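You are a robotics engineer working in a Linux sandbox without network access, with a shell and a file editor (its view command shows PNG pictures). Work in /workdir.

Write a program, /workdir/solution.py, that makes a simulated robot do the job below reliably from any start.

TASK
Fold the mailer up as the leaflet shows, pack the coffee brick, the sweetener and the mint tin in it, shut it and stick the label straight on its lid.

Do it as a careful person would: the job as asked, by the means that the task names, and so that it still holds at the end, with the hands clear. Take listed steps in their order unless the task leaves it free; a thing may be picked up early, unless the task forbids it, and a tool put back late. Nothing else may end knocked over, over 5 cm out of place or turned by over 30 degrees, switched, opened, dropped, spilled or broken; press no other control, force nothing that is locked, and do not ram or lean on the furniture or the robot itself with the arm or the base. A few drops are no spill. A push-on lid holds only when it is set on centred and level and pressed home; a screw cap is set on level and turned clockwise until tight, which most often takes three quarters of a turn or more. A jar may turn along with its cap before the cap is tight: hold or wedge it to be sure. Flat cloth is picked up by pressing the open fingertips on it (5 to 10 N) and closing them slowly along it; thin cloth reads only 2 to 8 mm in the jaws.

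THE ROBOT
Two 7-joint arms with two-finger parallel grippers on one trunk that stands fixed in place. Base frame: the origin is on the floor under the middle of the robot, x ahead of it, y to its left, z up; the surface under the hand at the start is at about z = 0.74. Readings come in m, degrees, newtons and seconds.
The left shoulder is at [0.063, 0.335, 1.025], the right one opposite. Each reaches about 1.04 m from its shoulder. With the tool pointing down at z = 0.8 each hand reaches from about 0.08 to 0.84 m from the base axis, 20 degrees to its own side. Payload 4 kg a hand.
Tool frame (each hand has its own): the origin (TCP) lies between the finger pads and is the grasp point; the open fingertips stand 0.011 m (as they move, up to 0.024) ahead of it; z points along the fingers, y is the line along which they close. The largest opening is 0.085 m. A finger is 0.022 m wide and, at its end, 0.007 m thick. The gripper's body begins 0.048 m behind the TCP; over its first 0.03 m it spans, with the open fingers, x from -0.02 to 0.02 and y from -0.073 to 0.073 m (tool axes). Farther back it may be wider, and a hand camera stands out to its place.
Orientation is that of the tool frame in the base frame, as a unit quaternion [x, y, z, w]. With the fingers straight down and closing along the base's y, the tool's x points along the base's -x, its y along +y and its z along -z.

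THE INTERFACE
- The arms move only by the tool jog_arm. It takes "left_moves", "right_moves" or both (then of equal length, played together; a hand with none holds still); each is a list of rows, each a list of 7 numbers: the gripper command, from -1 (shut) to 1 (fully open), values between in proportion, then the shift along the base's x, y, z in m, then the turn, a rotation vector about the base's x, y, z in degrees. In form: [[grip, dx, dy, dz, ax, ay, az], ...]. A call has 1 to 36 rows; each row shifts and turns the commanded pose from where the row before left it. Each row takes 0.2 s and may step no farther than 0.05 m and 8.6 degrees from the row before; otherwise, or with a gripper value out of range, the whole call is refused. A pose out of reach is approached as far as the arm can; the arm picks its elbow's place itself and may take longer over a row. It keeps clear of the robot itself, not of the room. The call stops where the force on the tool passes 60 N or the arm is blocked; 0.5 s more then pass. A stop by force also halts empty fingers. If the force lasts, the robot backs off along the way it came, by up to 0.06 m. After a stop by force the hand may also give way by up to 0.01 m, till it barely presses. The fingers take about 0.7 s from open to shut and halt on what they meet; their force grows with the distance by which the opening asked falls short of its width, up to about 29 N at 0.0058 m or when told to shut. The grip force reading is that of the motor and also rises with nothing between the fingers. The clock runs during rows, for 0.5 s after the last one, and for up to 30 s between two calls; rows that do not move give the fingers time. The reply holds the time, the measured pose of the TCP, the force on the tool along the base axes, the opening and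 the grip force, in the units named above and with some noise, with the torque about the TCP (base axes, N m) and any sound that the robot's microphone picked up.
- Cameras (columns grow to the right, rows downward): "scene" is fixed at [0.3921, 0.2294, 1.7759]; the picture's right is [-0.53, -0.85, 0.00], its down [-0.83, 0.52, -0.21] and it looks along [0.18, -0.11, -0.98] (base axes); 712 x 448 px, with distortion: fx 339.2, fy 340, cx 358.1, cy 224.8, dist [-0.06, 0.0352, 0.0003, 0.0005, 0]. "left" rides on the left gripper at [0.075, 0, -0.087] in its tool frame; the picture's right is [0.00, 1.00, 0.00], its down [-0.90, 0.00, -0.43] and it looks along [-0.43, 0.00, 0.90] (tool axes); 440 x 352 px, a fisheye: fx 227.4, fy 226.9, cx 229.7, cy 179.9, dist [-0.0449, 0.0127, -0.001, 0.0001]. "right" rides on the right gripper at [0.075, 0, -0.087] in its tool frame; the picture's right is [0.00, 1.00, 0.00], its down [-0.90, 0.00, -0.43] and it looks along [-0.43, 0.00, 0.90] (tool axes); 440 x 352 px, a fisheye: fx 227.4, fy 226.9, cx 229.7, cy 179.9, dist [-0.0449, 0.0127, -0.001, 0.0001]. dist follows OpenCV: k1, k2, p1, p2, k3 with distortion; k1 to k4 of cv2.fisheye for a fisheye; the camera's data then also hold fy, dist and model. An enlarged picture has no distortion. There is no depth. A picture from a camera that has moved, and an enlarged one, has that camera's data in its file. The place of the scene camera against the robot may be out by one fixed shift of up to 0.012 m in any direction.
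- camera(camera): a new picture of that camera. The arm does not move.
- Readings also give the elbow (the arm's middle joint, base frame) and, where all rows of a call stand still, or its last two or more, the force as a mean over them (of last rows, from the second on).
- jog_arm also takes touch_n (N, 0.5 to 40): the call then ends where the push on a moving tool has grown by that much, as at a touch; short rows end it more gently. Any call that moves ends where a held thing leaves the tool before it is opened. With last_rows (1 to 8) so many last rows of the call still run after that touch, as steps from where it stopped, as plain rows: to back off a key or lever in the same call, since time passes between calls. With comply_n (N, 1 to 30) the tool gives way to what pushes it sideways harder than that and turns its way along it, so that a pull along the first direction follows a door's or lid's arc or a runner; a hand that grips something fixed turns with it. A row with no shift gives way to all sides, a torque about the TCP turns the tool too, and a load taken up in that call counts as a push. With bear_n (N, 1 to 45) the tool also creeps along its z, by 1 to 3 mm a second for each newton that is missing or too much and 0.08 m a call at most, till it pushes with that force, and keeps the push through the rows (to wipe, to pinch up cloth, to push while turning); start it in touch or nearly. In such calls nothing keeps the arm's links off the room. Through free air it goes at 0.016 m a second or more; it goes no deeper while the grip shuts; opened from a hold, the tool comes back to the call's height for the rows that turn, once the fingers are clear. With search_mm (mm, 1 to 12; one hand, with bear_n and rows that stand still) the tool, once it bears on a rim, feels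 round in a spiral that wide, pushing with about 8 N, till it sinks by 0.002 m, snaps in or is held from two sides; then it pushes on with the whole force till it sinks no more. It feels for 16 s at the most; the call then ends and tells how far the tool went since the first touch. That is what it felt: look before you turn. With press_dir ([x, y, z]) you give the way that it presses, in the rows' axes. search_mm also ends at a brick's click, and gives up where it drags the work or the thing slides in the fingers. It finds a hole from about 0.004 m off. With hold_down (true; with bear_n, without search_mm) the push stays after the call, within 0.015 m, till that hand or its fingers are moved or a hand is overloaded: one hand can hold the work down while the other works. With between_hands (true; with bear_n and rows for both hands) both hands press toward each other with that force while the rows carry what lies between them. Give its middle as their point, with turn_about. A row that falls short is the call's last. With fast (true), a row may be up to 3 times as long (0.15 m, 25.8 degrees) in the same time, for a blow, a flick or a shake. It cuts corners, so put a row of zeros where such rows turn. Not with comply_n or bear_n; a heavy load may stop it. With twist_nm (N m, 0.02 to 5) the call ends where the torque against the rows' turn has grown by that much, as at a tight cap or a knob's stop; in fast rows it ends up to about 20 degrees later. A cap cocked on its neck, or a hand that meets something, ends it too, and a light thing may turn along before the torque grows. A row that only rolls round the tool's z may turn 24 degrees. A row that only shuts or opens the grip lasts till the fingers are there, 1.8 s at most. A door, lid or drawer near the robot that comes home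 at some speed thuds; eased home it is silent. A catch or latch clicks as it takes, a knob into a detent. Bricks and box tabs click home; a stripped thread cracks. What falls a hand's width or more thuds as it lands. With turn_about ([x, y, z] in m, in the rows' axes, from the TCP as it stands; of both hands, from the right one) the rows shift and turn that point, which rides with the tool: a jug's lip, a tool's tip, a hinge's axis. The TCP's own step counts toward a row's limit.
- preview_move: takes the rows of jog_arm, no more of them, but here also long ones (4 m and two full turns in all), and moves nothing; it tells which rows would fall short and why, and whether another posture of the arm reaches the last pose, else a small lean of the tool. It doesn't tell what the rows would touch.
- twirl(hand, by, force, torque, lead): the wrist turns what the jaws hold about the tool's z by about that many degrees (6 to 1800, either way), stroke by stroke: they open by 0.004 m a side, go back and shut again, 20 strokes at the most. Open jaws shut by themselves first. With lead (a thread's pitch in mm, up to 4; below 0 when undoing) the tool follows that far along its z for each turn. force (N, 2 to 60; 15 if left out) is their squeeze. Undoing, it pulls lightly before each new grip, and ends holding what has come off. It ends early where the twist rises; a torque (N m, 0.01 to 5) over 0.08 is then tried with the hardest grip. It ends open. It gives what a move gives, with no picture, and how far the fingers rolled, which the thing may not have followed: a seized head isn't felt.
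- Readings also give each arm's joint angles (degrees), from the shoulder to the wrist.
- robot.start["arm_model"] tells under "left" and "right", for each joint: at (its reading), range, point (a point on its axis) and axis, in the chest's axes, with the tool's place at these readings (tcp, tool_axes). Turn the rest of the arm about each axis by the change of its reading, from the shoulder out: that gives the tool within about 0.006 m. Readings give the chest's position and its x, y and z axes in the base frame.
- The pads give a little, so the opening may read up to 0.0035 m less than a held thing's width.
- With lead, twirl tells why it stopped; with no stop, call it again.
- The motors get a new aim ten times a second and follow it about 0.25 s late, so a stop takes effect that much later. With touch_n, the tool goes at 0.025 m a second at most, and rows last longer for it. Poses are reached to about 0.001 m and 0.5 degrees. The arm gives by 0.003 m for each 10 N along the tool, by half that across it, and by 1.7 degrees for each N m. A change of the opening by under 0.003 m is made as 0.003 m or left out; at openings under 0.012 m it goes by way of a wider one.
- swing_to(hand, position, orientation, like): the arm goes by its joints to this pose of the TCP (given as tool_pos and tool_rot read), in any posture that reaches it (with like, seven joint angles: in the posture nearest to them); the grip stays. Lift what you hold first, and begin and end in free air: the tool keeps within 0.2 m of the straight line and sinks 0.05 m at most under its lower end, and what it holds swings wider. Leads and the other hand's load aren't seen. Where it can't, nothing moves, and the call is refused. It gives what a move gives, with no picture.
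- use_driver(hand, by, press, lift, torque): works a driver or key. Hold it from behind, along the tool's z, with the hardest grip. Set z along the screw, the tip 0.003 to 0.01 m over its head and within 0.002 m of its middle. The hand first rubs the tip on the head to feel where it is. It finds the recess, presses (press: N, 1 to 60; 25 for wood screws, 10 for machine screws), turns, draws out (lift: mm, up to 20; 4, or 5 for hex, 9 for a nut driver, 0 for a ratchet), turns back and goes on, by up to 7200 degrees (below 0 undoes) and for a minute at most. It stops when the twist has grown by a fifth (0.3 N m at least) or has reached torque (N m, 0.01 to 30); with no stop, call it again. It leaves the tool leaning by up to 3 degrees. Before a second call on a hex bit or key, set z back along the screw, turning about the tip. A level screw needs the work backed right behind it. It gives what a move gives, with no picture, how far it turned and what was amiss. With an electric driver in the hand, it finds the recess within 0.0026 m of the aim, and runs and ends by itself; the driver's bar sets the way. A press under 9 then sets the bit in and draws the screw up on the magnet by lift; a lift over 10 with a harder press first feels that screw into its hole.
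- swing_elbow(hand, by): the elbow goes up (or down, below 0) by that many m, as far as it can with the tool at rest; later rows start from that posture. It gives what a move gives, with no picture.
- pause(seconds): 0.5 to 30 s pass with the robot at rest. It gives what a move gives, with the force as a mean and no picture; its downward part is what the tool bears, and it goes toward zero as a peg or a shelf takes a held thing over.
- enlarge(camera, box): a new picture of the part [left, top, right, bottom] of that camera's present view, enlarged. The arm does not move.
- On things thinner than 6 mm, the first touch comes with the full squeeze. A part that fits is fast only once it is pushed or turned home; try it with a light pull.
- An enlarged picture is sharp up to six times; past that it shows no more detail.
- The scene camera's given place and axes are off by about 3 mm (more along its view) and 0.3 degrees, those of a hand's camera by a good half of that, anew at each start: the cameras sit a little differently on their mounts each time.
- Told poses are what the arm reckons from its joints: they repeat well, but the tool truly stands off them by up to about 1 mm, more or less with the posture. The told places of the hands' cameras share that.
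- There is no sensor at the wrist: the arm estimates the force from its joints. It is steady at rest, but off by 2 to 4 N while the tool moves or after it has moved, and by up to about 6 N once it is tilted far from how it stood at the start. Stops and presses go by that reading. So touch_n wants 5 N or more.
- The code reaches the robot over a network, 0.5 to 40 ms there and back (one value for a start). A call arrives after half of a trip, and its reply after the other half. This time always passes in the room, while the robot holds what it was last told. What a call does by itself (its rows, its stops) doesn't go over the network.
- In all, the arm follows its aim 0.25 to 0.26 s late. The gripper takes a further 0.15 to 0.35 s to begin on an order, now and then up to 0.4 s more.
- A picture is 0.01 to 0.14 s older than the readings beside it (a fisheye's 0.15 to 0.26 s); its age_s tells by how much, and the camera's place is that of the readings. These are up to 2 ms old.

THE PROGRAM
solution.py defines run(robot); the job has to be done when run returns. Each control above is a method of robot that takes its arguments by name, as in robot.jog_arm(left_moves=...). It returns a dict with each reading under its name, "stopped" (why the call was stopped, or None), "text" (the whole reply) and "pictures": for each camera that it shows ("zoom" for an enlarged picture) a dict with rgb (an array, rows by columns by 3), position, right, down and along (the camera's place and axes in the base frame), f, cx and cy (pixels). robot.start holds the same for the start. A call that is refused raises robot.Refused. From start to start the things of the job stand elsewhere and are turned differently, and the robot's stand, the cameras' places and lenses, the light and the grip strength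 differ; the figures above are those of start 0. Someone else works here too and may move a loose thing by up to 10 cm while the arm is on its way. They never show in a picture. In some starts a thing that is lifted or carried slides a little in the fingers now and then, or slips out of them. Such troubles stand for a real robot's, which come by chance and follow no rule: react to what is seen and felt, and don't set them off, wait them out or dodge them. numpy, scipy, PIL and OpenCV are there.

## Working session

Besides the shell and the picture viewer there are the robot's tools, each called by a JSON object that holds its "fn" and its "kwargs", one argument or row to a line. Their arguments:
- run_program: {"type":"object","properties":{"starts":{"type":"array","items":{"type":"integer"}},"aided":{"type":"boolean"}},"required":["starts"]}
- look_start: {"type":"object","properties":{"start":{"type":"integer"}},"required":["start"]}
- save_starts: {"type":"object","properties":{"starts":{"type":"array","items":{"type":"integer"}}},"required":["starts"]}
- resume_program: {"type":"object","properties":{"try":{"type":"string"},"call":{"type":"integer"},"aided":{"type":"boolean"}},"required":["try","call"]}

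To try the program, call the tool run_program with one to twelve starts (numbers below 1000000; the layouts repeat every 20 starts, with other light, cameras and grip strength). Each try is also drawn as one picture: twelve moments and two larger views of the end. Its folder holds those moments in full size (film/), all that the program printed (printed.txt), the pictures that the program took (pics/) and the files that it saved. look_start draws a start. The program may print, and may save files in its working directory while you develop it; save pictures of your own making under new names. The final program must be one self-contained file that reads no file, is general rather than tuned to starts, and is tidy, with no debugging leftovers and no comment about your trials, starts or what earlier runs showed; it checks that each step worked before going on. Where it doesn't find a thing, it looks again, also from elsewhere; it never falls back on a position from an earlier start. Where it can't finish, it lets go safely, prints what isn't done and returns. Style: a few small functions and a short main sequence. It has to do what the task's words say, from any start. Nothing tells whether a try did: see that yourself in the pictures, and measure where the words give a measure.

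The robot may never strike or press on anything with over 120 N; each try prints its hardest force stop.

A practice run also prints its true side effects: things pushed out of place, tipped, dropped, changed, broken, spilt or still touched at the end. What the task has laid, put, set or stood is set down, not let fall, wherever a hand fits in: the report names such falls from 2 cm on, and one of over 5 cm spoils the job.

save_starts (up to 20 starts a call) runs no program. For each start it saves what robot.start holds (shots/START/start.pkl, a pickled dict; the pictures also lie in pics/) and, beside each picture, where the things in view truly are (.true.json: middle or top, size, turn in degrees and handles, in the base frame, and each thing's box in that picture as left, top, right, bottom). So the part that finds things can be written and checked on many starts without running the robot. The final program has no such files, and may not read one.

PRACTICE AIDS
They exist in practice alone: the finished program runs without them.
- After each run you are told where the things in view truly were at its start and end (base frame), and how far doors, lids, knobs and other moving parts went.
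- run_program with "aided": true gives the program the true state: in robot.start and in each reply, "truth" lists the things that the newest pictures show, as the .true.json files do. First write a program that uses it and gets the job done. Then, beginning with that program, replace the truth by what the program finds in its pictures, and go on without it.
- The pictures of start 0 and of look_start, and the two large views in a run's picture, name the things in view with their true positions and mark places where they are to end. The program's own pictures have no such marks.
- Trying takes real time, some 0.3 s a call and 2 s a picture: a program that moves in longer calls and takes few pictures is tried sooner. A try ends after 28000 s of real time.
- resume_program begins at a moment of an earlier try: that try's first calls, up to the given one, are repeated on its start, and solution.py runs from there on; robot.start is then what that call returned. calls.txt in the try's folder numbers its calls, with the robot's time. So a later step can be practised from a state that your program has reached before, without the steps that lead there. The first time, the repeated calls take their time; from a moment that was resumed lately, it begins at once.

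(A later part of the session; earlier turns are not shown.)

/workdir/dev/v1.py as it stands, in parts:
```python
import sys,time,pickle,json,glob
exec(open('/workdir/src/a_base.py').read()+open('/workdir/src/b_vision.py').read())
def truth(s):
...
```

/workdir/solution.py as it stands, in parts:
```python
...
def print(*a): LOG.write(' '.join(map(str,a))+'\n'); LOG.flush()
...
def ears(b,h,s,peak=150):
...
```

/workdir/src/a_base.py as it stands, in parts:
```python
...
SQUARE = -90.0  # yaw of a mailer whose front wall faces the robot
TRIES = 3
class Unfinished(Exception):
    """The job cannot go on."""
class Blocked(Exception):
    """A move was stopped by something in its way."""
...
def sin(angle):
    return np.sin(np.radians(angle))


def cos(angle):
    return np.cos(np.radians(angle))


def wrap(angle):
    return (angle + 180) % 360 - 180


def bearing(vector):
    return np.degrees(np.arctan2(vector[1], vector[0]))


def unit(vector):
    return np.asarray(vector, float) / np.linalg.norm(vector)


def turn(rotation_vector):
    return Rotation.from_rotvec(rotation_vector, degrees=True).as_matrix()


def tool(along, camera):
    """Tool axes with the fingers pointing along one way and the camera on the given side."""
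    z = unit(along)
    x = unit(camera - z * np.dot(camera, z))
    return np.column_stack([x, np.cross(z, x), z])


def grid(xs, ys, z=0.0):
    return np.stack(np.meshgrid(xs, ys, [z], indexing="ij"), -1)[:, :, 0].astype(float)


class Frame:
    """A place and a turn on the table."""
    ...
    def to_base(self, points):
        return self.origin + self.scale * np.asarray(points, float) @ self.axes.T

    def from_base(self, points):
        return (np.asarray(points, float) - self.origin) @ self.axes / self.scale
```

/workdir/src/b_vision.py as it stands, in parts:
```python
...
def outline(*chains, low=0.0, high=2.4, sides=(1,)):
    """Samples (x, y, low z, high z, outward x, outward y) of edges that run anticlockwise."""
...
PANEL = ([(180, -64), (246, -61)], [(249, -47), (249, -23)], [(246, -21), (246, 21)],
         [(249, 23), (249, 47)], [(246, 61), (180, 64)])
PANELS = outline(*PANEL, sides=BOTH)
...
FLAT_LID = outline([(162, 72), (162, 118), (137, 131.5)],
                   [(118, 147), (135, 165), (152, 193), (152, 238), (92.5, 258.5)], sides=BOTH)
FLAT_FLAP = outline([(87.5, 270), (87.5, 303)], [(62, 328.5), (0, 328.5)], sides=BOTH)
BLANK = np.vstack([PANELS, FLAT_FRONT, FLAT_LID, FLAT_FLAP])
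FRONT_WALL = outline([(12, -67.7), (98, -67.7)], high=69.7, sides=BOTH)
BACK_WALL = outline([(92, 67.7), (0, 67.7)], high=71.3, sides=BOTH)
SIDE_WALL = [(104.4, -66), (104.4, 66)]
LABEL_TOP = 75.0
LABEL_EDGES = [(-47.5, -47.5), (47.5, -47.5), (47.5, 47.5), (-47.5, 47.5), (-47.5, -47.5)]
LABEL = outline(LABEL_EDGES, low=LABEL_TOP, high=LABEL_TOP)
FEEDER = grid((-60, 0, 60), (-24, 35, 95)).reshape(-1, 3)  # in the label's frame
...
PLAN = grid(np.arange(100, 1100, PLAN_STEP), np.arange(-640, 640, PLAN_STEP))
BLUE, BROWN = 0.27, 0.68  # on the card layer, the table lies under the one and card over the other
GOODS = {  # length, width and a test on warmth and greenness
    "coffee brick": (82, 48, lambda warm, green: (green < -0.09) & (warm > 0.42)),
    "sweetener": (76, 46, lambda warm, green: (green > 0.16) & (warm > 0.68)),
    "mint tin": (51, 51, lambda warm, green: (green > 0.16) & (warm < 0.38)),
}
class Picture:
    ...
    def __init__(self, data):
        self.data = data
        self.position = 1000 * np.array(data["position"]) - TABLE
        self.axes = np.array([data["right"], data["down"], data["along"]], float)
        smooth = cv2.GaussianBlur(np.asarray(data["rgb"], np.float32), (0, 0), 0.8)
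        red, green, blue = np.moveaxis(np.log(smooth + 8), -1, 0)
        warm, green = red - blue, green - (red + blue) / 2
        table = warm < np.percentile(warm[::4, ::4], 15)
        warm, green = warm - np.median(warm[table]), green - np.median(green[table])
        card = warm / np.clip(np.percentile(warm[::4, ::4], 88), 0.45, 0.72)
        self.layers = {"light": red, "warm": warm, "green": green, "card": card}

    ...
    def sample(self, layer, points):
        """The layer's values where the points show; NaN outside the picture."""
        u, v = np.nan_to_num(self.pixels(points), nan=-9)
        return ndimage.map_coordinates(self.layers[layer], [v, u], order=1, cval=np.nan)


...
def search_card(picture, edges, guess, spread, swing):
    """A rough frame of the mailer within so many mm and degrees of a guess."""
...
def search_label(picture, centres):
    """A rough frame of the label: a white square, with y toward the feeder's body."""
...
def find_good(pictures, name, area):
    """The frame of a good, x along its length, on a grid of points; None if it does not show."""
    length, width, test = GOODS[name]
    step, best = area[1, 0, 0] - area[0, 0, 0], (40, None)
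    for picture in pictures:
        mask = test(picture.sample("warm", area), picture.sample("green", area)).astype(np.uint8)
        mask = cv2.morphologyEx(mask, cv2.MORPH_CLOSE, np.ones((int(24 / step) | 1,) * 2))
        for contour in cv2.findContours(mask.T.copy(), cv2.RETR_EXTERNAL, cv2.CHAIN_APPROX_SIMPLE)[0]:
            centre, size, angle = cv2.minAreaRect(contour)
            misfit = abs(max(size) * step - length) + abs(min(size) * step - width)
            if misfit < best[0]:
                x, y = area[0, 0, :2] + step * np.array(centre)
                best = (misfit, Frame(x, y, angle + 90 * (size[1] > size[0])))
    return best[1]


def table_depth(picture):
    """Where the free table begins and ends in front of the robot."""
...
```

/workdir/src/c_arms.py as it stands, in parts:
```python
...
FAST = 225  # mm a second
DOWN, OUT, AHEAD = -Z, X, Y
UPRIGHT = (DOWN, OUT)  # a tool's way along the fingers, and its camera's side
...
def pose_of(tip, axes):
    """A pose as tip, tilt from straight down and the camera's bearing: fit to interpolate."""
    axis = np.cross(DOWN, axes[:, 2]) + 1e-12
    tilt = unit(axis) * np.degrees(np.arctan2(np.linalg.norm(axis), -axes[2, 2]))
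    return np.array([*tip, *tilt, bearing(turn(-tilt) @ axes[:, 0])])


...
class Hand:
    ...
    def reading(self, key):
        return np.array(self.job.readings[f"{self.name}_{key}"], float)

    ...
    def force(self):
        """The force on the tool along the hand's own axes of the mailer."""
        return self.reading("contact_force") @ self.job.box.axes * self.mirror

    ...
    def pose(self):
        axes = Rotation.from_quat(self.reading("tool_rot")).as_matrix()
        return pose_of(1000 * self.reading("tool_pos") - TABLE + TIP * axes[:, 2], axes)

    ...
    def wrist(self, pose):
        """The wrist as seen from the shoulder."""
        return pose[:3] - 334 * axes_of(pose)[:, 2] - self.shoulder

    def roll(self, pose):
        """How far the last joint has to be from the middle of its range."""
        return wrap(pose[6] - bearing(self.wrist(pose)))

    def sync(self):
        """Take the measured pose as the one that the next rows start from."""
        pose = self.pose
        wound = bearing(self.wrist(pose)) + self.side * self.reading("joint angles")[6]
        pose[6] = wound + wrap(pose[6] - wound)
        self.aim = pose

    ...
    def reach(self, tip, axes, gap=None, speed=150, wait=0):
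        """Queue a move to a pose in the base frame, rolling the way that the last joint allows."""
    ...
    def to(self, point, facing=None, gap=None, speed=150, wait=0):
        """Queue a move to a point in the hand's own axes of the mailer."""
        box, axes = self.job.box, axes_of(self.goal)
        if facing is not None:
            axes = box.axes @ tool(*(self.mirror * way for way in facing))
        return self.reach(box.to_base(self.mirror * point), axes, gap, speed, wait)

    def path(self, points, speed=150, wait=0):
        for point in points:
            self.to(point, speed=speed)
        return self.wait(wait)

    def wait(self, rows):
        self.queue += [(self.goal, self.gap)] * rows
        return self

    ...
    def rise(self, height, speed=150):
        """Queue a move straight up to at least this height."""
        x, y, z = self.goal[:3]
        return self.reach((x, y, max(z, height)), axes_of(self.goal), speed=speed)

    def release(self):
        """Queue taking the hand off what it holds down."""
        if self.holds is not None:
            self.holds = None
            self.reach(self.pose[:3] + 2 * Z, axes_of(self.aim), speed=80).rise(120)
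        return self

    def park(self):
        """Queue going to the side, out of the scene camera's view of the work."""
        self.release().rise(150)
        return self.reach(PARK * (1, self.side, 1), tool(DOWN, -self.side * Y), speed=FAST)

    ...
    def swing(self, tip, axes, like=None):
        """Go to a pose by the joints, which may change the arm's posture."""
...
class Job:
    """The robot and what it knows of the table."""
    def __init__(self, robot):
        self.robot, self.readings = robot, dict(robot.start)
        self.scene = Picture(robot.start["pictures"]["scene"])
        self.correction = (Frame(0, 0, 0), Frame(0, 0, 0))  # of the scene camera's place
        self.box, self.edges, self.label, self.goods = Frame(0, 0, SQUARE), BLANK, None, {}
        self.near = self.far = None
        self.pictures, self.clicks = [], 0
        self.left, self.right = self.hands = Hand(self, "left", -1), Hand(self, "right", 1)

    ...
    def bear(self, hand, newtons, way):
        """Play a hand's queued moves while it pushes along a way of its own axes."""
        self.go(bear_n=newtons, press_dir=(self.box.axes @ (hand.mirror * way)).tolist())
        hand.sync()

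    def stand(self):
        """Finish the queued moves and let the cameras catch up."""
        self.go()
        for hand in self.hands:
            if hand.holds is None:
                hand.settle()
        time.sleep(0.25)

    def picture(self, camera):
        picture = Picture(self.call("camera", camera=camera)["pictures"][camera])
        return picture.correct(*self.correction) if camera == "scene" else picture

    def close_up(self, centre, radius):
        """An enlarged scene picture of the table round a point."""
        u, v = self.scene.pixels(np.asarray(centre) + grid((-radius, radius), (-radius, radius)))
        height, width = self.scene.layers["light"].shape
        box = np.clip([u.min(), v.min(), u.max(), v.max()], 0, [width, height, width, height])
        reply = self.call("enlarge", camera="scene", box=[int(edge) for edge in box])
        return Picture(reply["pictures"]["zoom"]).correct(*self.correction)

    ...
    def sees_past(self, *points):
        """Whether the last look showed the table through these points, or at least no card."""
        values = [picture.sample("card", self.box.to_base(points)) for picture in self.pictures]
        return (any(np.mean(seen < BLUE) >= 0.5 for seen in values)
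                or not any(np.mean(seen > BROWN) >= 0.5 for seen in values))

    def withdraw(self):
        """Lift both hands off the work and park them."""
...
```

```bash
cd /workdir && python3 - <<'E'
s=open('src/b_vision.py').read()
s=s.replace('''        red, green, blue = np.moveaxis(np.log(smooth + 8), -1, 0)
''','''        red, green, blue = np.moveaxis(np.log(smooth + 8), -1, 0)
        light = np.minimum(red, blue)
''').replace('"light": red,','"light": light,').replace("int(24 / step) | 1","int(34 / step) | 1")
s=s.replace("BLUE, BROWN = 0.27, 0.68","BLUE, BROWN = 0.3, 0.68")
open('src/b_vision.py','w').write(s)
E
cat > src/d_steps.py <<'E'
# ---------------------------------------------------------------- placing the mailer

BLANK_AREA = [(-250, 250, -68, 68), (-195, 195, -135, 135), (-152, 152, 135, 260), (-90, 90, 260, 330)]
FLAP_AREA = BLANK_AREA + [(-60, 130, 260, 400)]
RIGHT_AREA = [(-250, 300, -70, 70), (-162, 215, -160, 160)]
LEFT_AREA = [(-300, 110, -70, 70), (-215, 110, -160, 160)]
MIDDLE = np.array([0.0, 58.0, 0.0])  # of the smallest circle round the flat blank
NOTCH = np.array([173.3, 74.3, 0.0])  # a fingertip in the corner between an ear and a side wall


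def survey(job):
    """Park the hands and find the table's edges, the blank, the label and the goods."""
    for hand in job.hands:
        hand.park().grip(0, wait=0)
    job.stand()
    scene = job.picture("scene")
    job.near, job.far = table_depth(scene)
    job.label = search_label(scene, grid(np.arange(job.near, job.far, 8), np.arange(-560, -100, 8)))
    job.box = search_card(scene, BLANK, Frame(job.near + 200, 0, 0), 228, 180)
    find_goods(job, [scene], GOODS)
    job.look()
    return True


def find_goods(job, pictures, names):
    """Note where these goods lie, on the left of the feeder."""
    area = grid(np.arange(job.near, job.far + 30, 2), np.arange(job.label.y + 110, 530, 2), 12)
    for name in names:
        job.goods[name] = find_good(pictures, name, area)


def crowding(job, frame, area):
    """How deep the goods, and above all the feeder, would lie in rectangles round a frame."""
    things = [(point, 14, 30) for point in job.label.to_base(FEEDER)]
    things += [(good.origin, 45, 1) for good in job.goods.values() if good]
    points, radii, weights = map(np.array, zip(*things))
    x, y, _ = frame.from_base(points).T
    gaps = np.min([np.max([x0 - x, x - x1, y0 - y, y - y1], 0) for x0, x1, y0, y1 in area], 0)
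    return weights @ np.maximum(0, radii - gaps)


def between(start, end, part):
    """A frame on the way from one to another; the shift is over before a long turn is."""
    yaw = start.yaw + part * (end.yaw - start.yaw)
    shift = min(1.0, part * (1 + abs(end.yaw - start.yaw) / 40))
    middle = (1 - shift) * start.to_base(MIDDLE) + shift * end.to_base(MIDDLE)
    x, y, _ = middle - turn(Z * yaw) @ MIDDLE
    return Frame(x, y, yaw)


def free_place(job, xs, ys, area):
    """The square place that disturbs the least, on the way there and once there."""
    yaw = job.box.yaw + (SQUARE - job.box.yaw + 270) % 360 - 270

    def cost(place):
        way = [between(job.box, place, part) for part in np.linspace(0, 1, 7)[1:-1]]
        swept = np.mean([crowding(job, frame, area) for frame in way])
        return crowding(job, place, area) + swept / 3 + np.linalg.norm(place.origin - job.box.origin) / 15

    return min((Frame(x, y, yaw) for x in xs for y in ys), key=cost)


def flap_line(job):
    """How far out the flat blank lies while its flap is within reach, and the ys that it may have."""
    x = max(job.near + 20, np.clip(job.far - 405, 350, 400))
    return x, np.arange(-120, 31 + 1.8 * max(0, 400 - x), 5)


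def calibrate(job):
    """Correct the scene camera's place by how the hand cameras see the flat blank."""
    seen, support = fit_edges(job.pictures[:1], "card", BLANK, job.box, free_scale=True)
    true, hand_support = fit_edges(job.pictures[1:], "card", BLANK, job.box)
    if min(support, hand_support) > 25 and not job.calibrated:
        job.correction, job.box, job.calibrated = (seen, true), true, True


def cage_grip(job, place):
    """The notch for the left hand that allows the most of the turn to a place, and that turn."""
    wanted, options = place.yaw - job.box.yaw, []
    for signs in itertools.product((1, -1), (1, -1), (1,)):
        angle = wrap(job.box.yaw + bearing(NOTCH * signs))
        if 10 < angle < 170:
            angle_turned = np.clip(wanted, min(0, 15 - angle), max(0, 165 - angle))
            cost = abs(wanted - angle_turned) + abs(angle + angle_turned / 2 - 90) / 10
            options.append((cost, signs, angle_turned / wanted if wanted else 1.0))
    return min(options)[1:]


def slide_blank(job):
    """Cage the flat blank between two fingertips and slide it square before the robot."""
    x = job.near + (125 if job.near > 260 else 175)
    place = free_place(job, [x], flap_line(job)[1], BLANK_AREA)
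    signs, part = cage_grip(job, place)
    notches = {job.left: np.array(signs), job.right: np.array(signs) * (-1, -1, 1)}
    cameras = {}

    def cage(frame, play, height, speed):
        for hand, sign in notches.items():
            tip = frame.to_base((NOTCH + (play, play, height)) * sign)
            hand.reach(tip, frame.axes @ tool(DOWN, cameras[hand]), 0, speed)

    for hand, sign in notches.items():
        poses = [pose_of(frame.to_base(NOTCH * sign), frame.axes @ tool(DOWN, X * sign))
                 for frame in (job.box, between(job.box, place, part))]
        cameras[hand] = X * sign * (1 if max(abs(hand.roll(pose)) for pose in poses) < 135 else -1)
    cage(job.box, 9, 110, FAST)
    if not job.look():
        return False
    calibrate(job)
    cage(job.box, 9, 10, 150)
    job.go()
    cage(job.box, 9, -0.7, 30)
    cage(job.box, -2.5, -0.7, 30)
    job.go()
    count = int(np.linalg.norm(place.origin - job.box.origin) / 10 + abs(place.yaw - job.box.yaw) / 3)
    for frame in [between(job.box, place, step) for step in np.linspace(0, part, count + 2)[1:]]:
        cage(frame, -2.5, -0.7, FAST)
    job.go()
    job.box = frame
    for play, height in ((-2.5, 0.5), (9, 1), (9, 110)):
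        cage(job.box, play, height, 120)
    job.look()
    return np.linalg.norm(job.box.origin - place.origin) < 15 and abs(job.box.yaw - place.yaw) < 4


def pinches_card(hand):
    return 1.2 < hand.opening < 6.5


def carry(job, hand, place):
    """Take the mailer by its front wall and draw it over the table to a place."""
    if np.linalg.norm(place.origin - job.box.origin) < 12 and abs(place.yaw - job.box.yaw) < 2.5:
        return True
    job.other(hand).park()
    hand.release().rise(130).to((45, -68, 140), UPRIGHT, 60, FAST)
    if not job.look():
        return False
    hand.to((45, -67, 35)).grip(0)
    job.go()
    held = pinches_card(hand)
    if held:
        job.box = place
        hand.to((45, -66.5, 35), UPRIGHT, speed=90, wait=1)
    hand.grip(60, wait=1).rise(130)
    job.go()
    return held


def place_for_flap(job):
    x, ys = flap_line(job)
    return carry(job, job.left, free_place(job, [x], ys, FLAP_AREA))


def place_for_side(job, hand):
    xs = max(470, job.near + 120) + np.array([0, 30])
    area = RIGHT_AREA if hand is job.right else LEFT_AREA
    return carry(job, job.other(hand), free_place(job, xs, np.arange(-130, 141, 5), area))


def place_for_lid(job):
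    yaw = job.box.yaw + wrap(SQUARE - job.box.yaw)
    return carry(job, job.right, Frame(max(520, job.near + 130), 20, yaw))


# ---------------------------------------------------------------- folding

ON_FLOOR = (25, -5, 9), (-0.6, 0, -1)
ON_WALL = (104, -15, 62), (-0.62, 0, -1), 60, (8, 0)


def hold(job, hand, spot, along, gap=0, pull=(0, 0)):
    """Look at the mailer and hold it down at a spot, unless this hand does so already."""
    if hand.holds == spot:
        return
    hand.release().to(np.add(spot, (30, 0, 110 - spot[2] / 2)), (along, OUT), gap, FAST)
    if not job.look():
        raise Blocked("the mailer has been moved")
    hand.path([np.add(spot, (0, 0, 45)), np.add(spot, (0, 0, 5))])
    job.go()
    free, aim = hand.force, np.add(spot, (1, -2, -16))
    hand.holds = spot
    hand.to(aim, speed=45, wait=1)
    job.go()
    hand.to(aim + (hand.force - free - (*pull, 32)) / (1.5, 1.5, 1.8), speed=45)
    job.go()


def pry(job, hand, edge, way, span, newtons, lead=0):
    """Push on a free edge that lies `span` out from its crease, and raise it by friction."""
    start = np.array([*edge, 0.0]) + 17.3 * way
    hand.path([start + lead * way + 50 * Z, start + lead * way + 6 * Z, start + 4 * Z])
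    hand.path([start - Z, start - 10 * way - Z], speed=30, wait=1)
    job.go()
    hand.wait(5)
    for z in np.linspace(0, 47, 5)[1:]:
        hand.to(start - (10 + span - np.sqrt(span ** 2 - z ** 2)) * way + z * Z, speed=20)
    job.bear(hand, newtons, -way)
    hand.to(hand.where - 15 * way + 3 * Z, speed=60)


def behind(x, hinge, way, angle, radius):
    """Where a fingertip's side touches the back of a panel that is raised about a crease along x."""
    out = 11.3 + radius * cos(angle) + 1.2 * sin(angle)
    return x, hinge + way * out, 1.2 + radius * sin(angle) - 1.2 * cos(angle)


def crease_front_wall(job):
    """Raise the front wall and bend it far over, so that it springs back upright."""
    hand = job.left
    hand.to((25, -152, 110), (DOWN, AHEAD), 0, FAST)
    hold(job, job.right, (0, 45, 9), (-0.7, -0.1, -1), pull=(0, 3))
    pry(job, hand, (25, -135), -Y, 68.5, 13)
    hand.to((25, -80, 50), speed=60)
    job.go()
    hand.sync()
    arc = [behind(x, -66.5, -1, angle, 52) for x, angle in ((50, 90), (70, 105), (70, 120), (70, 140))]
    hand.path(arc, 100).to(behind(70, -66.5, -1, 156, 52), speed=60, wait=15)
    hand.path(arc[::-1] + [(50, -110, 50), (50, -130, 140)])
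    job.edges = np.vstack([PANELS, FLAT_LID, FLAT_FLAP])
    job.look()
    return job.sees_past((-80, -110, 0), (-40, -110, 0), (40, -110, 0), (80, -110, 0))


def crease_flap(job):
    """Stand the tuck flap up, to serve as a handle for the lid."""
    hand = job.right
    hand.to((45, 335, 130), ((-0.36, 0, -1), AHEAD), 0, FAST)
    hold(job, job.left, (20, 180, 9), (-0.7, 0, -1), pull=(0, -3))
    pry(job, hand, (45, 328.5), Y, 63.5, 13)
    hand.to((45, 278, 49), speed=60)
    job.go()
    hand.sync()
    arc = [behind(65, 265, 1, angle, 49) for angle in (90, 105, 120, 135)]
    hand.path(arc, 100, wait=4).path(arc[-2::-1] + [(65, 305, 50), (65, 305, 130)])
    job.edges = np.vstack([PANELS, FLAT_LID])
    job.look()
    return job.sees_past((-50, 322, 0), (-20, 322, 0), (20, 322, 0), (50, 322, 0))


def raise_lid(job):
    """Pinch the flap and swing the lid and the back wall up by it."""
    hand = job.right

    def swing_up(*angles):
        for lid, flap in angles:
            way = np.array([0, cos(flap), sin(flap)])
            point = (30, 66.5 + 198.5 * cos(lid), 1.2 + 198.5 * sin(lid)) + 35 * way
            hand.to(point, (-way, OUT), speed=110)

    hand.to((30, 275, 120), ((0, 0.18, -1), OUT), 85)
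    hold(job, job.left, (200, 20, 9), (-0.6, 0, -1))
    hand.to((30, 275, 25)).grip(0).to((30, 263, 35), wait=2)
    job.go()
    if not pinches_card(hand):
        hand.grip(85).rise(120)
        return False
    swing_up((10, 100), (20, 100), (35, 100), (50, 100), (70, 100), (90, 103), (110, 112), (122, 115))
    hand.wait(15)
    swing_up((105, 105), (90, 92))
    hand.grip(85, wait=1).to((30, 95, 295)).to((20, 250, 290), ((-0.2, 0, -1), AHEAD), 0, FAST)
    job.edges = PANELS
    job.look()
    return job.sees_past((-80, 255, 0), (-50, 255, 0), (50, 255, 0), (80, 255, 0))


def crease_back_wall(job):
    """Push the back wall far over the floor, so that it springs back upright with the lid."""
    hand = job.right
    hand.to((20, 250, 290), ((-0.2, 0, -1), AHEAD), 0, FAST)
    hold(job, job.left, (200, 20, 9), (-0.6, 0, -1))
    way_in = [(75, 130), (90, 130), (105, 130), (120, 130), (122, 90), (124, 52)]
    hand.to((20, 250, 130), speed=FAST).to((20, 160, 125))
    hand.path([behind(20, 66.5, 1, *place) for place in way_in], 120)
    hand.path([behind(20, 66.5, 1, angle, 52) for angle in (140, 152, 160, 165)], 30, wait=25)
    hand.path([behind(20, 66.5, 1, angle, 52) for angle in (140, 120, 100)], 120)
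    hand.path([(20, 140, 60), (200, 170, 200)])
    job.look()
    return job.sees_past((0, 130, 0), (40, 130, 0), (80, 130, 0))


def fold_ears(job, hand):
    """Bend the two ears of one side far inward, so that they rest along the floor's edge."""
    hand.to((230, -30, 130), UPRIGHT, 0, FAST)
    hold(job, job.other(hand), *ON_FLOOR)
    for end, along in ((-1, (-0.45, -0.2, -1)), (1, (-0.55, 0.35, -1))):
        def arc(*angles):
            return [(100 + 50 * cos(a) + (11 + 4 * sin(a)) * sin(a),
                     end * (69 - 50 * sin(a) + (11 + 4 * sin(a)) * cos(a)), 14) for a in angles]

        hand.to((200, end * 30, 110), (along, OUT))
        hand.path([(190, end * 140, 110), (143, end * 140, 14), (143, end * 115, 14)])
        hand.path(arc(0, 30, 60, 90, 110, 135, 162), 85, wait=9)
        hand.path(arc(135, 110, 90, 70) + [(150, end * 10, 40), (190, end * 10, 110)], 110)
    hand.to((200, 0, 130), UPRIGHT)
    job.look()
    side = hand.side
    return all(job.sees_past(*[(side * x, end * y, 35) for x, y in ((135, 78), (135, 88), (150, 90))])
               for end in (-1, 1))


def square_walls(job, hand):
    """Nudge the front and the back wall upright, which sets the ears' tips down."""
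    hold(job, job.other(hand), *ON_FLOOR)
    hand.to((200, -60, 120), ((-0.3, 0, -1), OUT)).path([(75, -115, 110), (75, -115, 50)])
    hand.to((75, -72, 50), speed=60, wait=3).path([(75, -115, 50), (75, -115, 120)])
    hand.path([(220, 0, 240), (200, 150, 240), (65, 150, 230)], FAST).to((65, 140, 180))
    hand.to((65, 58, 180), speed=70, wait=3).path([(65, 120, 180), (65, 140, 240)])
    hand.path([(220, 140, 240), (240, 0, 200)], FAST)
    job.go()
    return True


def crease_inner_wall(job, hand):
    """Raise the inner wall's end and bend it over onto the outer wall."""
    hand.to((263, -8, 110), UPRIGHT, 0, FAST)
    hold(job, job.other(hand), *ON_FLOOR)
    pry(job, hand, (246, -8), X, 74, 10)
    hand.path([(195, -20, 45), (175, -20, 40), (135, -20, 40)], 60, wait=7)
    hand.path([(200, -20, 45), (235, -20, 45), (235, -20, 110)])
    job.edges = np.vstack([FRONT_WALL, side_edges(job, job.other(hand))])
    job.look()
    return job.sees_past(*[(hand.side * 232, y, 0) for y in (-45, -25, 25, 45)])


def side_edges(job, hand):
    """What shows of one side: its flat panels, or its wall once that stands."""
    if hand in job.walls:
        return outline(SIDE_WALL, high=71.5, sides=(hand.side,))
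    return outline(*PANEL, sides=(hand.side,))


def raise_outer_wall(job, hand):
    """Raise the outer wall against the ears."""
    hand.to((232, -18, 110), UPRIGHT, 0, FAST)
    hold(job, job.other(hand), *ON_FLOOR)
    pry(job, hand, (180, -18), X, 74, 10, lead=35)
    hand.to((116, -18, 50), speed=60, wait=7).path([(190, -18, 50), (230, -18, 120)])
    job.look()
    return job.sees_past(*[(hand.side * 168, y, 0) for y in (-50, -25, 25, 50)])


def roll_inner_wall(job, hand):
    """Take both walls between the fingers, roll the inner one down and click its tabs home."""
    def straddle(wall, radius, offset, lean, gap, speed=60):
        finger = (103.2, 1.2) + radius * np.array([cos(wall), sin(wall)])
        finger += offset * np.array([-sin(wall), cos(wall)])
        x, z = finger + gap / 2 * np.array([-cos(lean), sin(lean)])
        hand.to((x, 0, z), (turn(Y * lean) @ (0, 0.4, -1), AHEAD), gap, speed)

    hold(job, job.other(hand), *ON_FLOOR)
    straddle(50, 110, -12, 50, 50, speed=150)
    for place in ((50, 70, -12, 50, 50), (50, 55, -9, 50, 50), (70, 55, -2, 50, 50), (87, 55, -2, 45, 50),
                  (87, 55, -2, 30, 50), (87, 55, -2, 15, 50), (87, 50, -2, 5, 50), (87, 38, -2, 0, 46),
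                  (88, 28, -2, 0, 36), (90, 22, -2, 0, 24)):
        straddle(*place)
    hand.wait(2).to((97, 0, 20), gap=16, speed=30, wait=4).to((99.5, 0, 20), gap=11, speed=30, wait=5)
    hand.to((99.5, 0, 5), speed=20, wait=3).grip(0, wait=3)
    job.clicks = 0
    job.go()
    for _ in range(5):
        home = job.clicks
        hand.wait(12)
        job.bear(hand, 44, DOWN)
        if home:
            break
    hand.to((100, 0, 25), gap=30, speed=40, wait=2)
    job.go()
    hand.sync()
    hand.to((100, -20, 150))
    if job.clicks:
        job.walls.add(hand)
        job.edges = np.vstack([FRONT_WALL] + [side_edges(job, each) for each in job.hands])
    return job.clicks > 0


# ---------------------------------------------------------------- packing

LENGTHWISE = (((0, 0.4, -1), AHEAD), ((0, 0.15, -1), -AHEAD))
PACKING = {  # where the left hand lowers a good, the x that it slides it to, and the tool's facings
    "coffee brick": ((34, 2), 34, LENGTHWISE),
    "sweetener": ((-32, 2), -11, LENGTHWISE),
    "mint tin": ((-65, -4), -47, (UPRIGHT, ((-0.4, 0, -1), -OUT))),
}


def choose_grip(job, name):
    """The tool's axes for picking a good up, and its facing for setting it down in the box."""
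    hand, good, options = job.left, job.goods[name], []
    length, width, _ = GOODS[name]
    spins = np.arange(0, 360, 15) if length == width else good.yaw - job.box.yaw + np.array([90, -90])
    others = [each.origin for each in job.goods.values() if each and each is not good]
    for rank, facing in enumerate(PACKING[name][2]):
        for spin in spins:
            axes = turn(Z * spin) @ job.box.axes @ tool(*(hand.mirror * way for way in facing))
            poses = [pose_of(good.origin + z * Z, axes) for z in (7, 130)]
            reaches = np.array([np.linalg.norm(hand.wrist(pose)) for pose in poses])
            cost = 5 * np.sum(np.maximum(0, np.maximum(300 - reaches, reaches - 680)))
            cost += 10 * max(0, abs(hand.roll(poses[0])) - 145) + abs(wrap(spin)) / 5 + 40 * rank
            for finger, other in itertools.product((-42, 42), others):
                cost += 3 * max(0, 60 - np.linalg.norm(good.origin + finger * axes[:, 1] - other))
            options.append((cost, axes, facing))
    return min(options, key=lambda option: option[0])[1:]


def hover_over(job, name):
    """Bring the open hand over a good and find it from there; None if it does not show."""
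    span = np.arange(-150, 151, 1.0)
    for _ in range(TRIES):
        axes, facing = choose_grip(job, name)
        last = job.goods[name]
        job.left.reach(last.origin + 130 * Z, axes, 80, FAST)
        job.stand()
        good = find_good([job.picture("left")], name, grid(last.x + span, last.y + span, 12))
        job.goods[name] = good
        if good is None:
            return None
        if np.linalg.norm(good.origin - last.origin) < 25:
            return choose_grip(job, name)
    return None


def pack(job, name):
    """Pick a good up, carry it low to the box and set it down beside those that are in."""
    hand, ((x, y), slid, _) = job.left, PACKING[name]
    job.right.park()
    hand.release().rise(130).to((280, -40, 150), gap=80, speed=FAST)
    job.look()
    find_goods(job, [job.picture("scene"), job.pictures[1]], list(job.goods))
    grip = job.goods[name] and hover_over(job, name)
    if not grip:
        raise Blocked(f"the {name} does not show")
    axes, facing = grip
    spot = job.goods[name].origin
    hand.reach(spot + 60 * Z, axes).reach(spot + 7 * Z, axes, speed=120).grip(0).rise(48, 100)
    job.go()
    for points in ([(265, -20, 48)], [(170, -20, 102), (x, y - 25, 102), (x, y, 75)]):
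        if hand.opening < 15:
            break
        hand.to(points[0], facing).path(points[1:])
        job.go()
    held = hand.opening > 15
    if held:
        hand.to((x, y, 10), speed=80).to((slid, y, 10), speed=50).to((slid, y, 9), wait=1)
        job.go()
        held = hand.opening > 15
        hand.grip(hand.opening + 6, wait=1).rise(80).to((slid, y - 35, 130))
    if held:
        del job.goods[name]
    return held


# ---------------------------------------------------------------- shutting

HINGE = np.array([66.5, 70.1])  # y and z of the lid's crease
LID_LENGTH = 129.6


def fold_flap(job):
    """Bend the tuck flap down in front of the upright lid with one finger of the open hand."""
    hand = job.left

    def finger(*places):
        return [(0, y + 30, z - 6) for y, z in places]

    hand.rise(130).to((230, 0, 290), UPRIGHT, 60, FAST)
    hold(job, job.right, *ON_WALL)
    hand.path([(200, 120, 290)] + finger((85, 290)), FAST).path(finger((80, 246)))
    hand.path(finger((58, 244), (42, 238), (28, 222), (20, 200), (20, 178), (24, 166)), 60, wait=3)
    hand.path(finger((18, 185), (18, 215), (18, 270)), 100).to((230, 0, 270), speed=FAST)
    job.look()
    return True


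def fold_wing(job, hand):
    """Bend a lid wing right over onto the lid, so that it springs back square."""
    def push(*angles, speed):
        for angle in angles:
            heading, offset = (np.interp(angle, (0, 60, 160), ends) for ends in ((0, 10, 50), (8, 6, 4)))
            point = (92.5 + 48 * cos(angle) + offset * sin(angle),
                     66.5 - 48 * sin(angle) + offset * cos(angle), 130)
            hand.to(point, ((-cos(heading), sin(heading), -0.75), Z), speed=speed)

    hand.release().to((240, 0, 200), speed=FAST).to((240, 40, 200), ((-1, 0, -0.75), Z), 0)
    hold(job, job.other(hand), *ON_WALL)
    hand.path([(190, 100, 165), (143, 95, 130)])
    push(0, 20, 45, 70, 90, 120, 145, 165, 184, speed=80)
    hand.wait(3)
    push(160, 140, 115, 90, 75, speed=100)
    hand.to((220, -20, 190))
    job.look()
    return job.sees_past(*[(hand.side * 138, 66.5, z) for z in (125, 145, 165)])


def lid_axes(angle):
    """The lid's way from its crease, and its outward normal, in y and z; shut is at angle 0."""
    return np.array([-cos(angle), sin(angle)]), np.array([sin(angle), cos(angle)])


def shut_lid(job):
    """Lower the lid with one finger while the other tucks the flap in behind the front wall."""
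    hand = job.right

    def move(middle, across, gap, speed):
        along = np.array([-across[1], across[0]]) * -1
        hand.to((0, *(middle + 12.5 * along)), ((0, *along), OUT), gap, speed, wait=1)

    def lower(angle, radius, tilt, speed):
        way, normal = lid_axes(angle)
        across = np.array([cos(tilt), sin(tilt)])
        move(HINGE + radius * way + 1.2 * normal - 42 * across, across, 84, speed)

    def tuck(angle, flap, radius=48):
        way, normal = lid_axes(angle)
        down = 180 - angle + flap
        front = (HINGE + LID_LENGTH * way + radius * np.array([cos(down), sin(down)])
                 + 1.2 * np.array([sin(down), -cos(down)]))
        local = front - HINGE - 1.2 * normal
        back = HINGE + (local @ way - np.sqrt(82 ** 2 - (local @ normal) ** 2)) * way + 1.2 * normal
        move((front + back) / 2, unit(back - front), 82, 40)

    hand.to((230, 0, 270), speed=FAST).to((230, 0, 270), UPRIGHT, 84)
    hold(job, job.left, *ON_WALL)
    hand.to((0, 42, 270), speed=FAST).to((0, 42, 200))
    for place in ((88, 122, 0), (78, 120, -3), (70, 118, -10), (60, 112, -18)):
        lower(*place, speed=60)
    for place in ((50, 55), (46, 70), (40, 90), (34, 104), (30, 109), (26, 109), (22, 107, 38)):
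        tuck(*place)
    for angle, tilt in ((18, 0), (12, -4), (6, -7), (0, -10), (-4, -10), (-8, -10)):
        lower(angle, 56, tilt, 40)
    hand.wait(2).to((0, -35, 115))
    job.go()
    for each in job.hands:
        each.release().rise(140).to((230, -20, 200), UPRIGHT, speed=FAST)
    job.edges = np.vstack([job.edges, BACK_WALL])
    job.look()
    return job.sees_past((-90, -45, 90), (-90, -30, 90), (90, -45, 90), (90, -30, 90))


# ---------------------------------------------------------------- labelling

LID_TOP, LID_MIDDLE = 71.3, 1.7
PEEL = -15.8  # the y at which the label leaves the feeder; its front third stands free


def label_grip(frame, out, over, slope, y=PEEL, z=LABEL_TOP):
    """Tip and axes of the right hand at the label's front corner, when that is bent up by a slope."""
    inward, normal = np.array([0, cos(slope), -sin(slope)]), np.array([0, sin(slope), cos(slope)])
    axes = tool(cos(55) * inward - sin(55) * X, -cos(55) * X - sin(55) * inward)
    return frame.to_base((28, y, z) - out * inward + over * normal), frame.axes @ axes


def find_label(job, *cameras):
    """Find the label on its feeder anew; False if it does not lie where it was last seen."""
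    job.stand()
    pictures = [job.close_up(job.label.to_base(LABEL_TOP * Z), 130)] + list(map(job.picture, cameras))
    label, support = fit_edges(pictures, "light", LABEL, job.label)
    if support > 10:
        job.label = label
        return True
    span = np.arange(-128, 129, 8)
    job.withdraw()
    job.label = search_label(job.picture("scene"), grid(job.label.x + span, job.label.y + span))
    return False


def take_label(job):
    """Pinch the label's free corner and peel it off the feeder."""
    hand = job.right
    if not find_label(job, "right"):
        return False
    tip, axes = label_grip(job.label, 50, 3, 35)
    hand.grip(52, wait=0).swing(tip + 60 * Z, axes)
    if not find_label(job, "right"):
        return False
    hand.reach(*label_grip(job.label, 50, 3, 35), speed=90).reach(*label_grip(job.label, 16, 3, 35), speed=80)
    job.go()
    free = hand.force[2]
    hand.grip(0, wait=0)
    for out, over in ((19, 6), (22, 12)):
        hand.reach(*label_grip(job.label, out, over, 35), speed=30)
    job.go()
    if not 0.15 < hand.opening < 3 or hand.force[2] < free - 10:
        hand.reach(*label_grip(job.label, 16, 3, 35), speed=30).grip(52)
        hand.reach(*label_grip(job.label, 50, 3, 35), speed=60).rise(180)
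        return False
    hand.reach(*label_grip(job.label, 16, 0, 40, -10, 170), wait=2)
    job.go()
    return hand.opening > 0.15


def lay_label(job):
    """Let the label's far edge touch the lid, unroll the rest, and let go while it is pinned."""
    left, right = job.hands
    trail = 63.3  # the label's length behind the pinched third

    def grip(height, out=16, over=0):
        y = LID_MIDDLE + PEEL + trail - np.sqrt(trail ** 2 - min(height, 50) ** 2)
        return label_grip(job.box, out, over, 40, y, LID_TOP + height)

    left.to((150, 30, 170), ((-0.55, 0, -1), OUT), 0, FAST)
    right.swing(*grip(110), like=right.reading("joint angles"))
    job.look()
    right.reach(*grip(70))
    for height in (50, 42, 35, 25, 15, 7):
        right.reach(*grip(height), speed=60)
    job.go()
    left.path([(35, 29, 120), (25, 29, 84)]).to((25, 29, 71), speed=40, wait=2)
    job.go()
    right.reach(*grip(7, 16, 3), gap=12, wait=3).reach(*grip(7, 50, 3), speed=40).rise(200)
    job.go()
    left.rise(100)
    return True


def press_label(job):
    """Press the label on, row by row, and see that it lies straight."""
    hand = job.left
    job.right.park()
    hand.to((25, 29, 100), UPRIGHT)
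    job.go()
    for gap, depth, xs in ((0, 6, (0, 32, -32)), (57, 10.5, (-32, 0, 32))):
        hand.to((xs[0], LID_MIDDLE, LID_TOP + 14), gap=gap, wait=3)
        for x in xs:
            hand.path([(x, LID_MIDDLE, LID_TOP + 10), (x, LID_MIDDLE, LID_TOP + 2)], 100)
            hand.to((x, LID_MIDDLE, LID_TOP - depth), speed=40, wait=2).rise(LID_TOP + 10, 60)
    hand.park()
    job.look()
    edges = outline(LABEL_EDGES, low=LID_TOP, high=LID_TOP)
    label, support = fit_edges(job.pictures, "light", edges, job.box)
    if support < 10 or abs(label.yaw - job.box.yaw) > 5:
        raise Unfinished("the label does not show straight on the lid")
    return True


# ---------------------------------------------------------------- the job

def attempt(job, step, *arguments, tries=TRIES):
    """Do a step until its check holds."""
    trouble = "its check failed"
    for _ in range(tries):
        try:
            if step(job, *arguments):
                return
        except Blocked as blocked:
            trouble = str(blocked)
            job.withdraw()
    raise Unfinished(trouble)


def plan(job):
    """The steps in the leaflet's order."""
    steps = [(survey,), (slide_blank,), (crease_front_wall,), (place_for_flap,), (crease_flap,),
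             (raise_lid,), (crease_back_wall,)]
    for hand in (job.right, job.left):
        steps += [(step, hand) for step in (place_for_side, fold_ears, square_walls, crease_inner_wall,
                                            raise_outer_wall, roll_inner_wall)]
    steps += [(pack, name) for name in PACKING]
    steps += [(place_for_lid,), (fold_flap,), (fold_wing, job.left), (fold_wing, job.right), (shut_lid,)]
    return steps + [(take_label,), (lay_label,), (press_label,)]


def run(robot):
    job = Job(robot)
    steps = plan(job)
    try:
        while steps:
            attempt(job, *steps[0], tries=5 if steps[0][0] is slide_blank else TRIES)
            steps.pop(0)
    except (Unfinished, Blocked) as trouble:
        print(f"Not done: {', '.join(step[0].__name__ for step in steps)} ({trouble})")
        job.withdraw()
E
sed -i 's/self.pictures, self.clicks = \[\], 0/self.pictures, self.clicks, self.calibrated, self.walls = [], 0, False, set()/' src/c_arms.py
cat > src/z_debug.py <<'E'


# ================================================================ DEBUG LAYER
import pickle, os, traceback
from PIL import Image
np.set_printoptions(precision=1, suppress=True, linewidth=200)
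LOG = open('log.txt', 'w')
def log(*a): LOG.write(' '.join(map(str, a)) + '\n'); LOG.flush()
S = dict(n=0, T={}, now={}, looks=0)
def f0(v): return ','.join('%.0f' % e for e in v)
def ab(n): return 'lid' if n == 'mailer lid' else ''.join(w[0] for w in n.split()[1:])
def note(r):
    t = r.get('truth')
    if t and r.get('pictures'):
        for x in (t if isinstance(t, list) else t['things']):
            o = S['T'].get(x['name'])
            if o and x['name'] in ('coffee brick', 'sweetener', 'mint tin', 'label feeder') and np.linalg.norm(np.subtract(o['centre'], x['centre'])) > 0.015:
                log('   MOVED', x['name'], f0(np.multiply(o['centre'], 1000)), '->', f0(np.multiply(x['centre'], 1000)), x['yaw'], x['tilt'])
            S['T'][x['name']] = x; S['now'][x['name']] = x
def terr(f, name, m=360):
    t = S['T'].get(name)
    if t is None or f is None: return '%s: %s' % (name, f and f0((f.x, f.y, f.yaw)))
    return 'err %.1f,%.1f,%.1f' % (f.x - t['centre'][0] * 1000, f.y - t['centre'][1] * 1000, (f.yaw - t['yaw'] + m / 2) % m - m / 2)
def angles(): return ' '.join('%s=%.0f' % (ab(n), t['now']) for n, t in sorted(S['now'].items()) if 'now' in t and n.startswith('mailer') and abs(t['now']) > 2.5)
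def hs(job, hands=None):
    return ' | '.join('%s %s e%s F%s o%.1f j%s' % (h.name[0], f0(h.where), f0((h.pose[:3] - h.aim[:3]) @ job.box.axes * h.mirror), f0(h.force), h.opening, f0(h.reading('joint angles'))) for h in hands or job.hands)
_call = Job.call
def call(job, control, **a):
    S['n'] += 1
    r = _call(job, control, **a); note(r)
    for l in r['text'].split('\n'):
        if 'out of reach' in l or 'heard' in l: log('   TEXT #%d' % S['n'], l.replace('out of reach, approached as far as the arm can', 'SHORT').replace(' (1 is at the shoulder)', '')[:230])
    if r.get('stopped'): log('   STOP #%d' % S['n'], r['stopped'][:110])
    if control == 'swing_to': log('   swing #%d t=%.0f' % (S['n'], r['clock']), f0(r[a['hand'] + '_joint angles']))
    return r
Job.call = call
_go = Job.go
def go(job, **o):
    hands = [h for h in job.hands if h.queue]
    _go(job, **o)
    if hands: log('    . #%d t=%.0f' % (S['n'], job.readings['clock']), hs(job, hands))
Job.go = go
_fit = fit_edges
def fit_edges(*a, **k):
    f, q = _fit(*a, **k); S['q'] = q; return f, q
_look = Job.look
def look(job):
    S['now'] = {}
    try: return _look(job)
    finally:
        S['looks'] += 1
        log('  look%d #%d t=%.0f' % (S['looks'], S['n'], job.readings['clock']), f0((job.box.x, job.box.y, job.box.yaw)), terr(job.box, 'mailer'), 'q=%.0f' % S['q'], angles())
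        pickle.dump(dict(pics=[p.data for p in job.pictures], corr=[(c.x, c.y, c.yaw, c.scale) for c in job.correction], box=(job.box.x, job.box.y, job.box.yaw), edges=job.edges, T=S['T']), open('look%02d.pkl' % S['looks'], 'wb'))
Job.look = look
_sees = Job.sees_past
def sees(job, *pts):
    r = _sees(job, *pts); log('  sees', r, *[' '.join('%.1f' % v for v in p.sample('card', job.box.to_base(pts))) + ' |' for p in job.pictures]); return r
Job.sees_past = sees
_cal = calibrate
def calibrate(job):
    _cal(job); a, b = job.correction; log('  calib', job.calibrated, f0((a.x - b.x, a.y - b.y)), '%.2f %.4f' % (a.yaw - b.yaw, a.scale), terr(job.box, 'mailer'))
_fg = find_good
def find_good(p, name, area):
    f = _fg(p, name, area); log('  good', name, f and f0((f.x, f.y)), terr(f, name, 180)); return f
_fl = find_label
def find_label(job, *c):
    r = _fl(job, *c); log('  label', r, terr(job.label, 'label'), 'q=%.0f' % S['q']); return r
FR = lambda f: f and (f.x, f.y, f.yaw, f.scale)
UF = lambda t: t and Frame(*t)
def save(job, k):
    pickle.dump(dict(n=S['n'], scene=job.scene.data, corr=list(map(FR, job.correction)), box=FR(job.box), label=FR(job.label), goods={k: FR(v) for k, v in job.goods.items()}, edges=job.edges, near=job.near, far=job.far, cal=job.calibrated, walls=[h.name for h in job.walls],
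                     hands=[(h.gap, h.holds, h.queue, h.aim) for h in job.hands], T=S['T']), open('state%02d.pkl' % k, 'wb'))
def load(robot, path):
    d = pickle.load(open(path, 'rb'))
    robot.start['pictures'] = dict(scene=d['scene'])
    job = Job(robot)
    job.correction = tuple(map(UF, d['corr'])); job.box = UF(d['box']); job.label = UF(d['label']); job.goods = {k: UF(v) for k, v in d['goods'].items()}
    job.edges, job.near, job.far, job.calibrated = d['edges'], d['near'], d['far'], d['cal']; job.walls = {h for h in job.hands if h.name in d['walls']}
    for h, v in zip(job.hands, d['hands']): h.gap, h.holds, h.queue, h.aim = v
    S['n'], S['T'] = d['n'], d['T']
    return job
def run(robot):
    job = load(robot, RESUME % FIRST) if RESUME else Job(robot)
    if not RESUME: note(robot.start)
    try:
        for k, (step, *args) in enumerate(plan(job)):
            if k < FIRST: continue
            if k > LAST: break
            save(job, k)
            def logged(job, *a):
                log('== %d %s %s #%d t=%.0f' % (k, step.__name__, ' '.join(getattr(x, 'name', str(x)) for x in a), S['n'], job.readings['clock']))
                try: r = step(job, *a)
                except Blocked as e: log('  BLOCKED', str(e)[:150], hs(job)); raise
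                if not r: log('  FAILED')
                return r
            attempt(job, logged, *args, tries=5 if step is slide_blank else DEBUG_TRIES)
            if step is survey: log('  near %.0f far %.0f label' % (job.near, job.far), terr(job.label, 'label'))
        EXTRA(job)
        log('END t=%.0f' % job.readings['clock'])
    except (Unfinished, Blocked) as e: log('UNFINISHED', e)
    except Exception: log(traceback.format_exc())
    save(job, 99)
def EXTRA(job): pass
RESUME, FIRST, LAST, DEBUG_TRIES = None, 0, 99, 2
E
cat > build.sh <<'E'
#!/bin/bash
# build.sh            -> clean program;  build.sh 'python lines' -> with debug layer
cd /workdir; cat src/a_base.py src/b_vision.py src/c_arms.py src/d_steps.py > solution.py
if [ $# -gt 0 ]; then cat src/z_debug.py >> solution.py; printf '%s\n' "$@" >> solution.py; fi
python3 -m py_compile solution.py && wc -l solution.py
E
chmod +x build.sh; ./build.sh 'LAST=2'; python3 dev/v1.py | cut -c1-170
```

```text
1328 solution.py
 0 372.0 908 |   -7   -5    0 |   -6   -5   -0  67 0.996 |    1   -0   -0  84 | L   -7   -2   -1 |    8   -6   -0 ;    3    2   -1 ;   -8   -6   68 ; t 3.7 0.1 0.6 0.3
 1 336.0 880 |    6    3    0 |    7    1   -0  68 1.001 |    2   -1   -0 127 | L -332  -94   20 |    7    2   -2 ;    6  -11   -7 ;    6    0   60 ; t 3.3 0.0 0.6 0.3
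 2 328.0 856 |   -2    2    0 |   -2    0    0  46 1.000 |   -0   -0    0  99 | L    1   -1   -4 |    6    2   -8 ;   -4   10    0 ;   -1    0  -27 ; t 3.8 0.1 0.7 0.3
 3 228.0 784 |   -2   -3    0 |   -1   -3   -0  48 1.001 |   -1   -1   -0  78 | L    5   -5  173 |  -10   -6    0 ;    6    3    0 ;    0   -4  -49 ; t 3.8 0.1 0.6 0.4
 4 324.0 860 |    1    4    0 |    0    3   -0  97 1.004 |   -2   -0   -0 129 | L   -3   -1    4 |    3   -1    1 ;    6   -6   -1 ;    2    4   67 ; t 3.6 0.1 0.6 0.3
 5 224.0 784 |   -1   -6    0 |   -2   -9    0  59 0.995 |    0   -1    0 106 | L   -3   -3    3 |    2   -2    1 ;    none     ;   -4  -10   65 ; t 3.6 0.0 0.6 0.3
 6 380.0 928 |    4    6    0 |    3    5    0  68 1.005 |   -0    1    0 117 | L    1    3   -2 |    3    5    1 ;    3   -7  -12 ;    3    5    6 ; t 3.4 0.0 0.6 0.3
 7 272.0 820 |   -1    9   -1 |   -0    7   -1  72 1.006 |   -2   -2   -1 103 | L    0    0    1 |   -1   -7    3 ;   -7   -3    1 ;   -5   -1  -78 ; t 3.8 0.0 0.7 0.4
 8 228.0 752 |    1    2    0 |    0    0    0  38 1.003 |    1   -1    0  86 | L -175   -5   12 |    1    1   -3 ;   -4    1   -1 ;    2   -1    3 ; t 3.6 0.1 0.6 0.3
 9 276.0 753 |    1    8    0 |    0    7   -0  65 1.002 |    3    1    0  64 | L   -1    4    2 |    4  -18  -15 ;    1    1    1 ;   -0    8   47 ; t 3.9 0.1 0.6 0.3
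10 228.0 784 |    2    2   -1 |    3    1   -1  76 1.001 |   -1    1   -0 101 | L  -30   81   72 |   -3    5    1 ;    4   -0   -1 ;    3    0   11 ; t 3.6 0.0 0.6 0.3
11 272.0 804 |   -3   16    0 |   -2   15   -0  70 1.002 |    0    0   -0 145 | L   -4   18   -1 |   -7   10   -0 ;   -6   -6    0 ;    0    1   29 ; t 3.7 0.1 0.6 0.3
12 364.0 928 |  -12   -4    0 |  -12   -5   -0  90 1.000 |   -1   -2   -0  96 | L  -12   -6   -1 |  -13   -9   -0 ;   -6  -11   -3 ;  -12   -6   74 ; t 3.8 0.1 0.6 0.3
13 228.0 752 |    3    9    0 |    3    9   -0  61 1.002 |   -1   -2   -0  93 | L    2    6   -1 |    4   10   -0 ;    2   17    6 ;    4   10   82 ; t 3.5 0.1 0.6 0.3
14 376.0 896 |   -2   -3    0 |   -2   -5    0  73 0.999 |   -0   -2    0 111 | L    2   -8   -4 |   -1  -10   -2 ;   10   -2    0 ;   -1   -6   62 ; t 3.6 0.1 0.6 0.3
15 272.0 796 |   -7    2    0 |   -6    1    0  72 0.998 |   -1    1    0 152 | L   -6    7    4 |   -7   -0   -0 ;   -4    5    0 ;   -2    0   19 ; t 3.6 0.1 0.6 0.3
16 332.0 900 |   10    7    0 |    9    6    0  64 1.010 |    2   -1    0  95 | L    9    2   92 |   13    7   -8 ;    5    6    9 ;    1   -1   74 ; t 3.8 0.1 0.6 0.3
17 372.0 920 |   -3    7    0 |   -3    6   -0  46 1.002 |   -3   -1    0 102 | L   -6    4    2 |  -16    2   -1 ;    4    0   -2 ;   -2    4  -57 ; t 3.6 0.0 0.6 0.4
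18 328.0 889 |    2   13    0 |    1    9    1  58 1.004 |    2   -2    1 102 | L    2    7   -1 |    4   -5    1 ;   -4    2   -0 ;    1   13  -81 ; t 3.5 0.0 0.7 0.4
19 220.0 780 |   -5   -3    0 |   -4   -3    0  54 0.999 |    4   -2    0  85 | L   -3   -2   -1 |    5   -1    1 ;    3   -5   -1 ;   -5   -2   65 ; t 3.7 0.1 0.6 0.3
```

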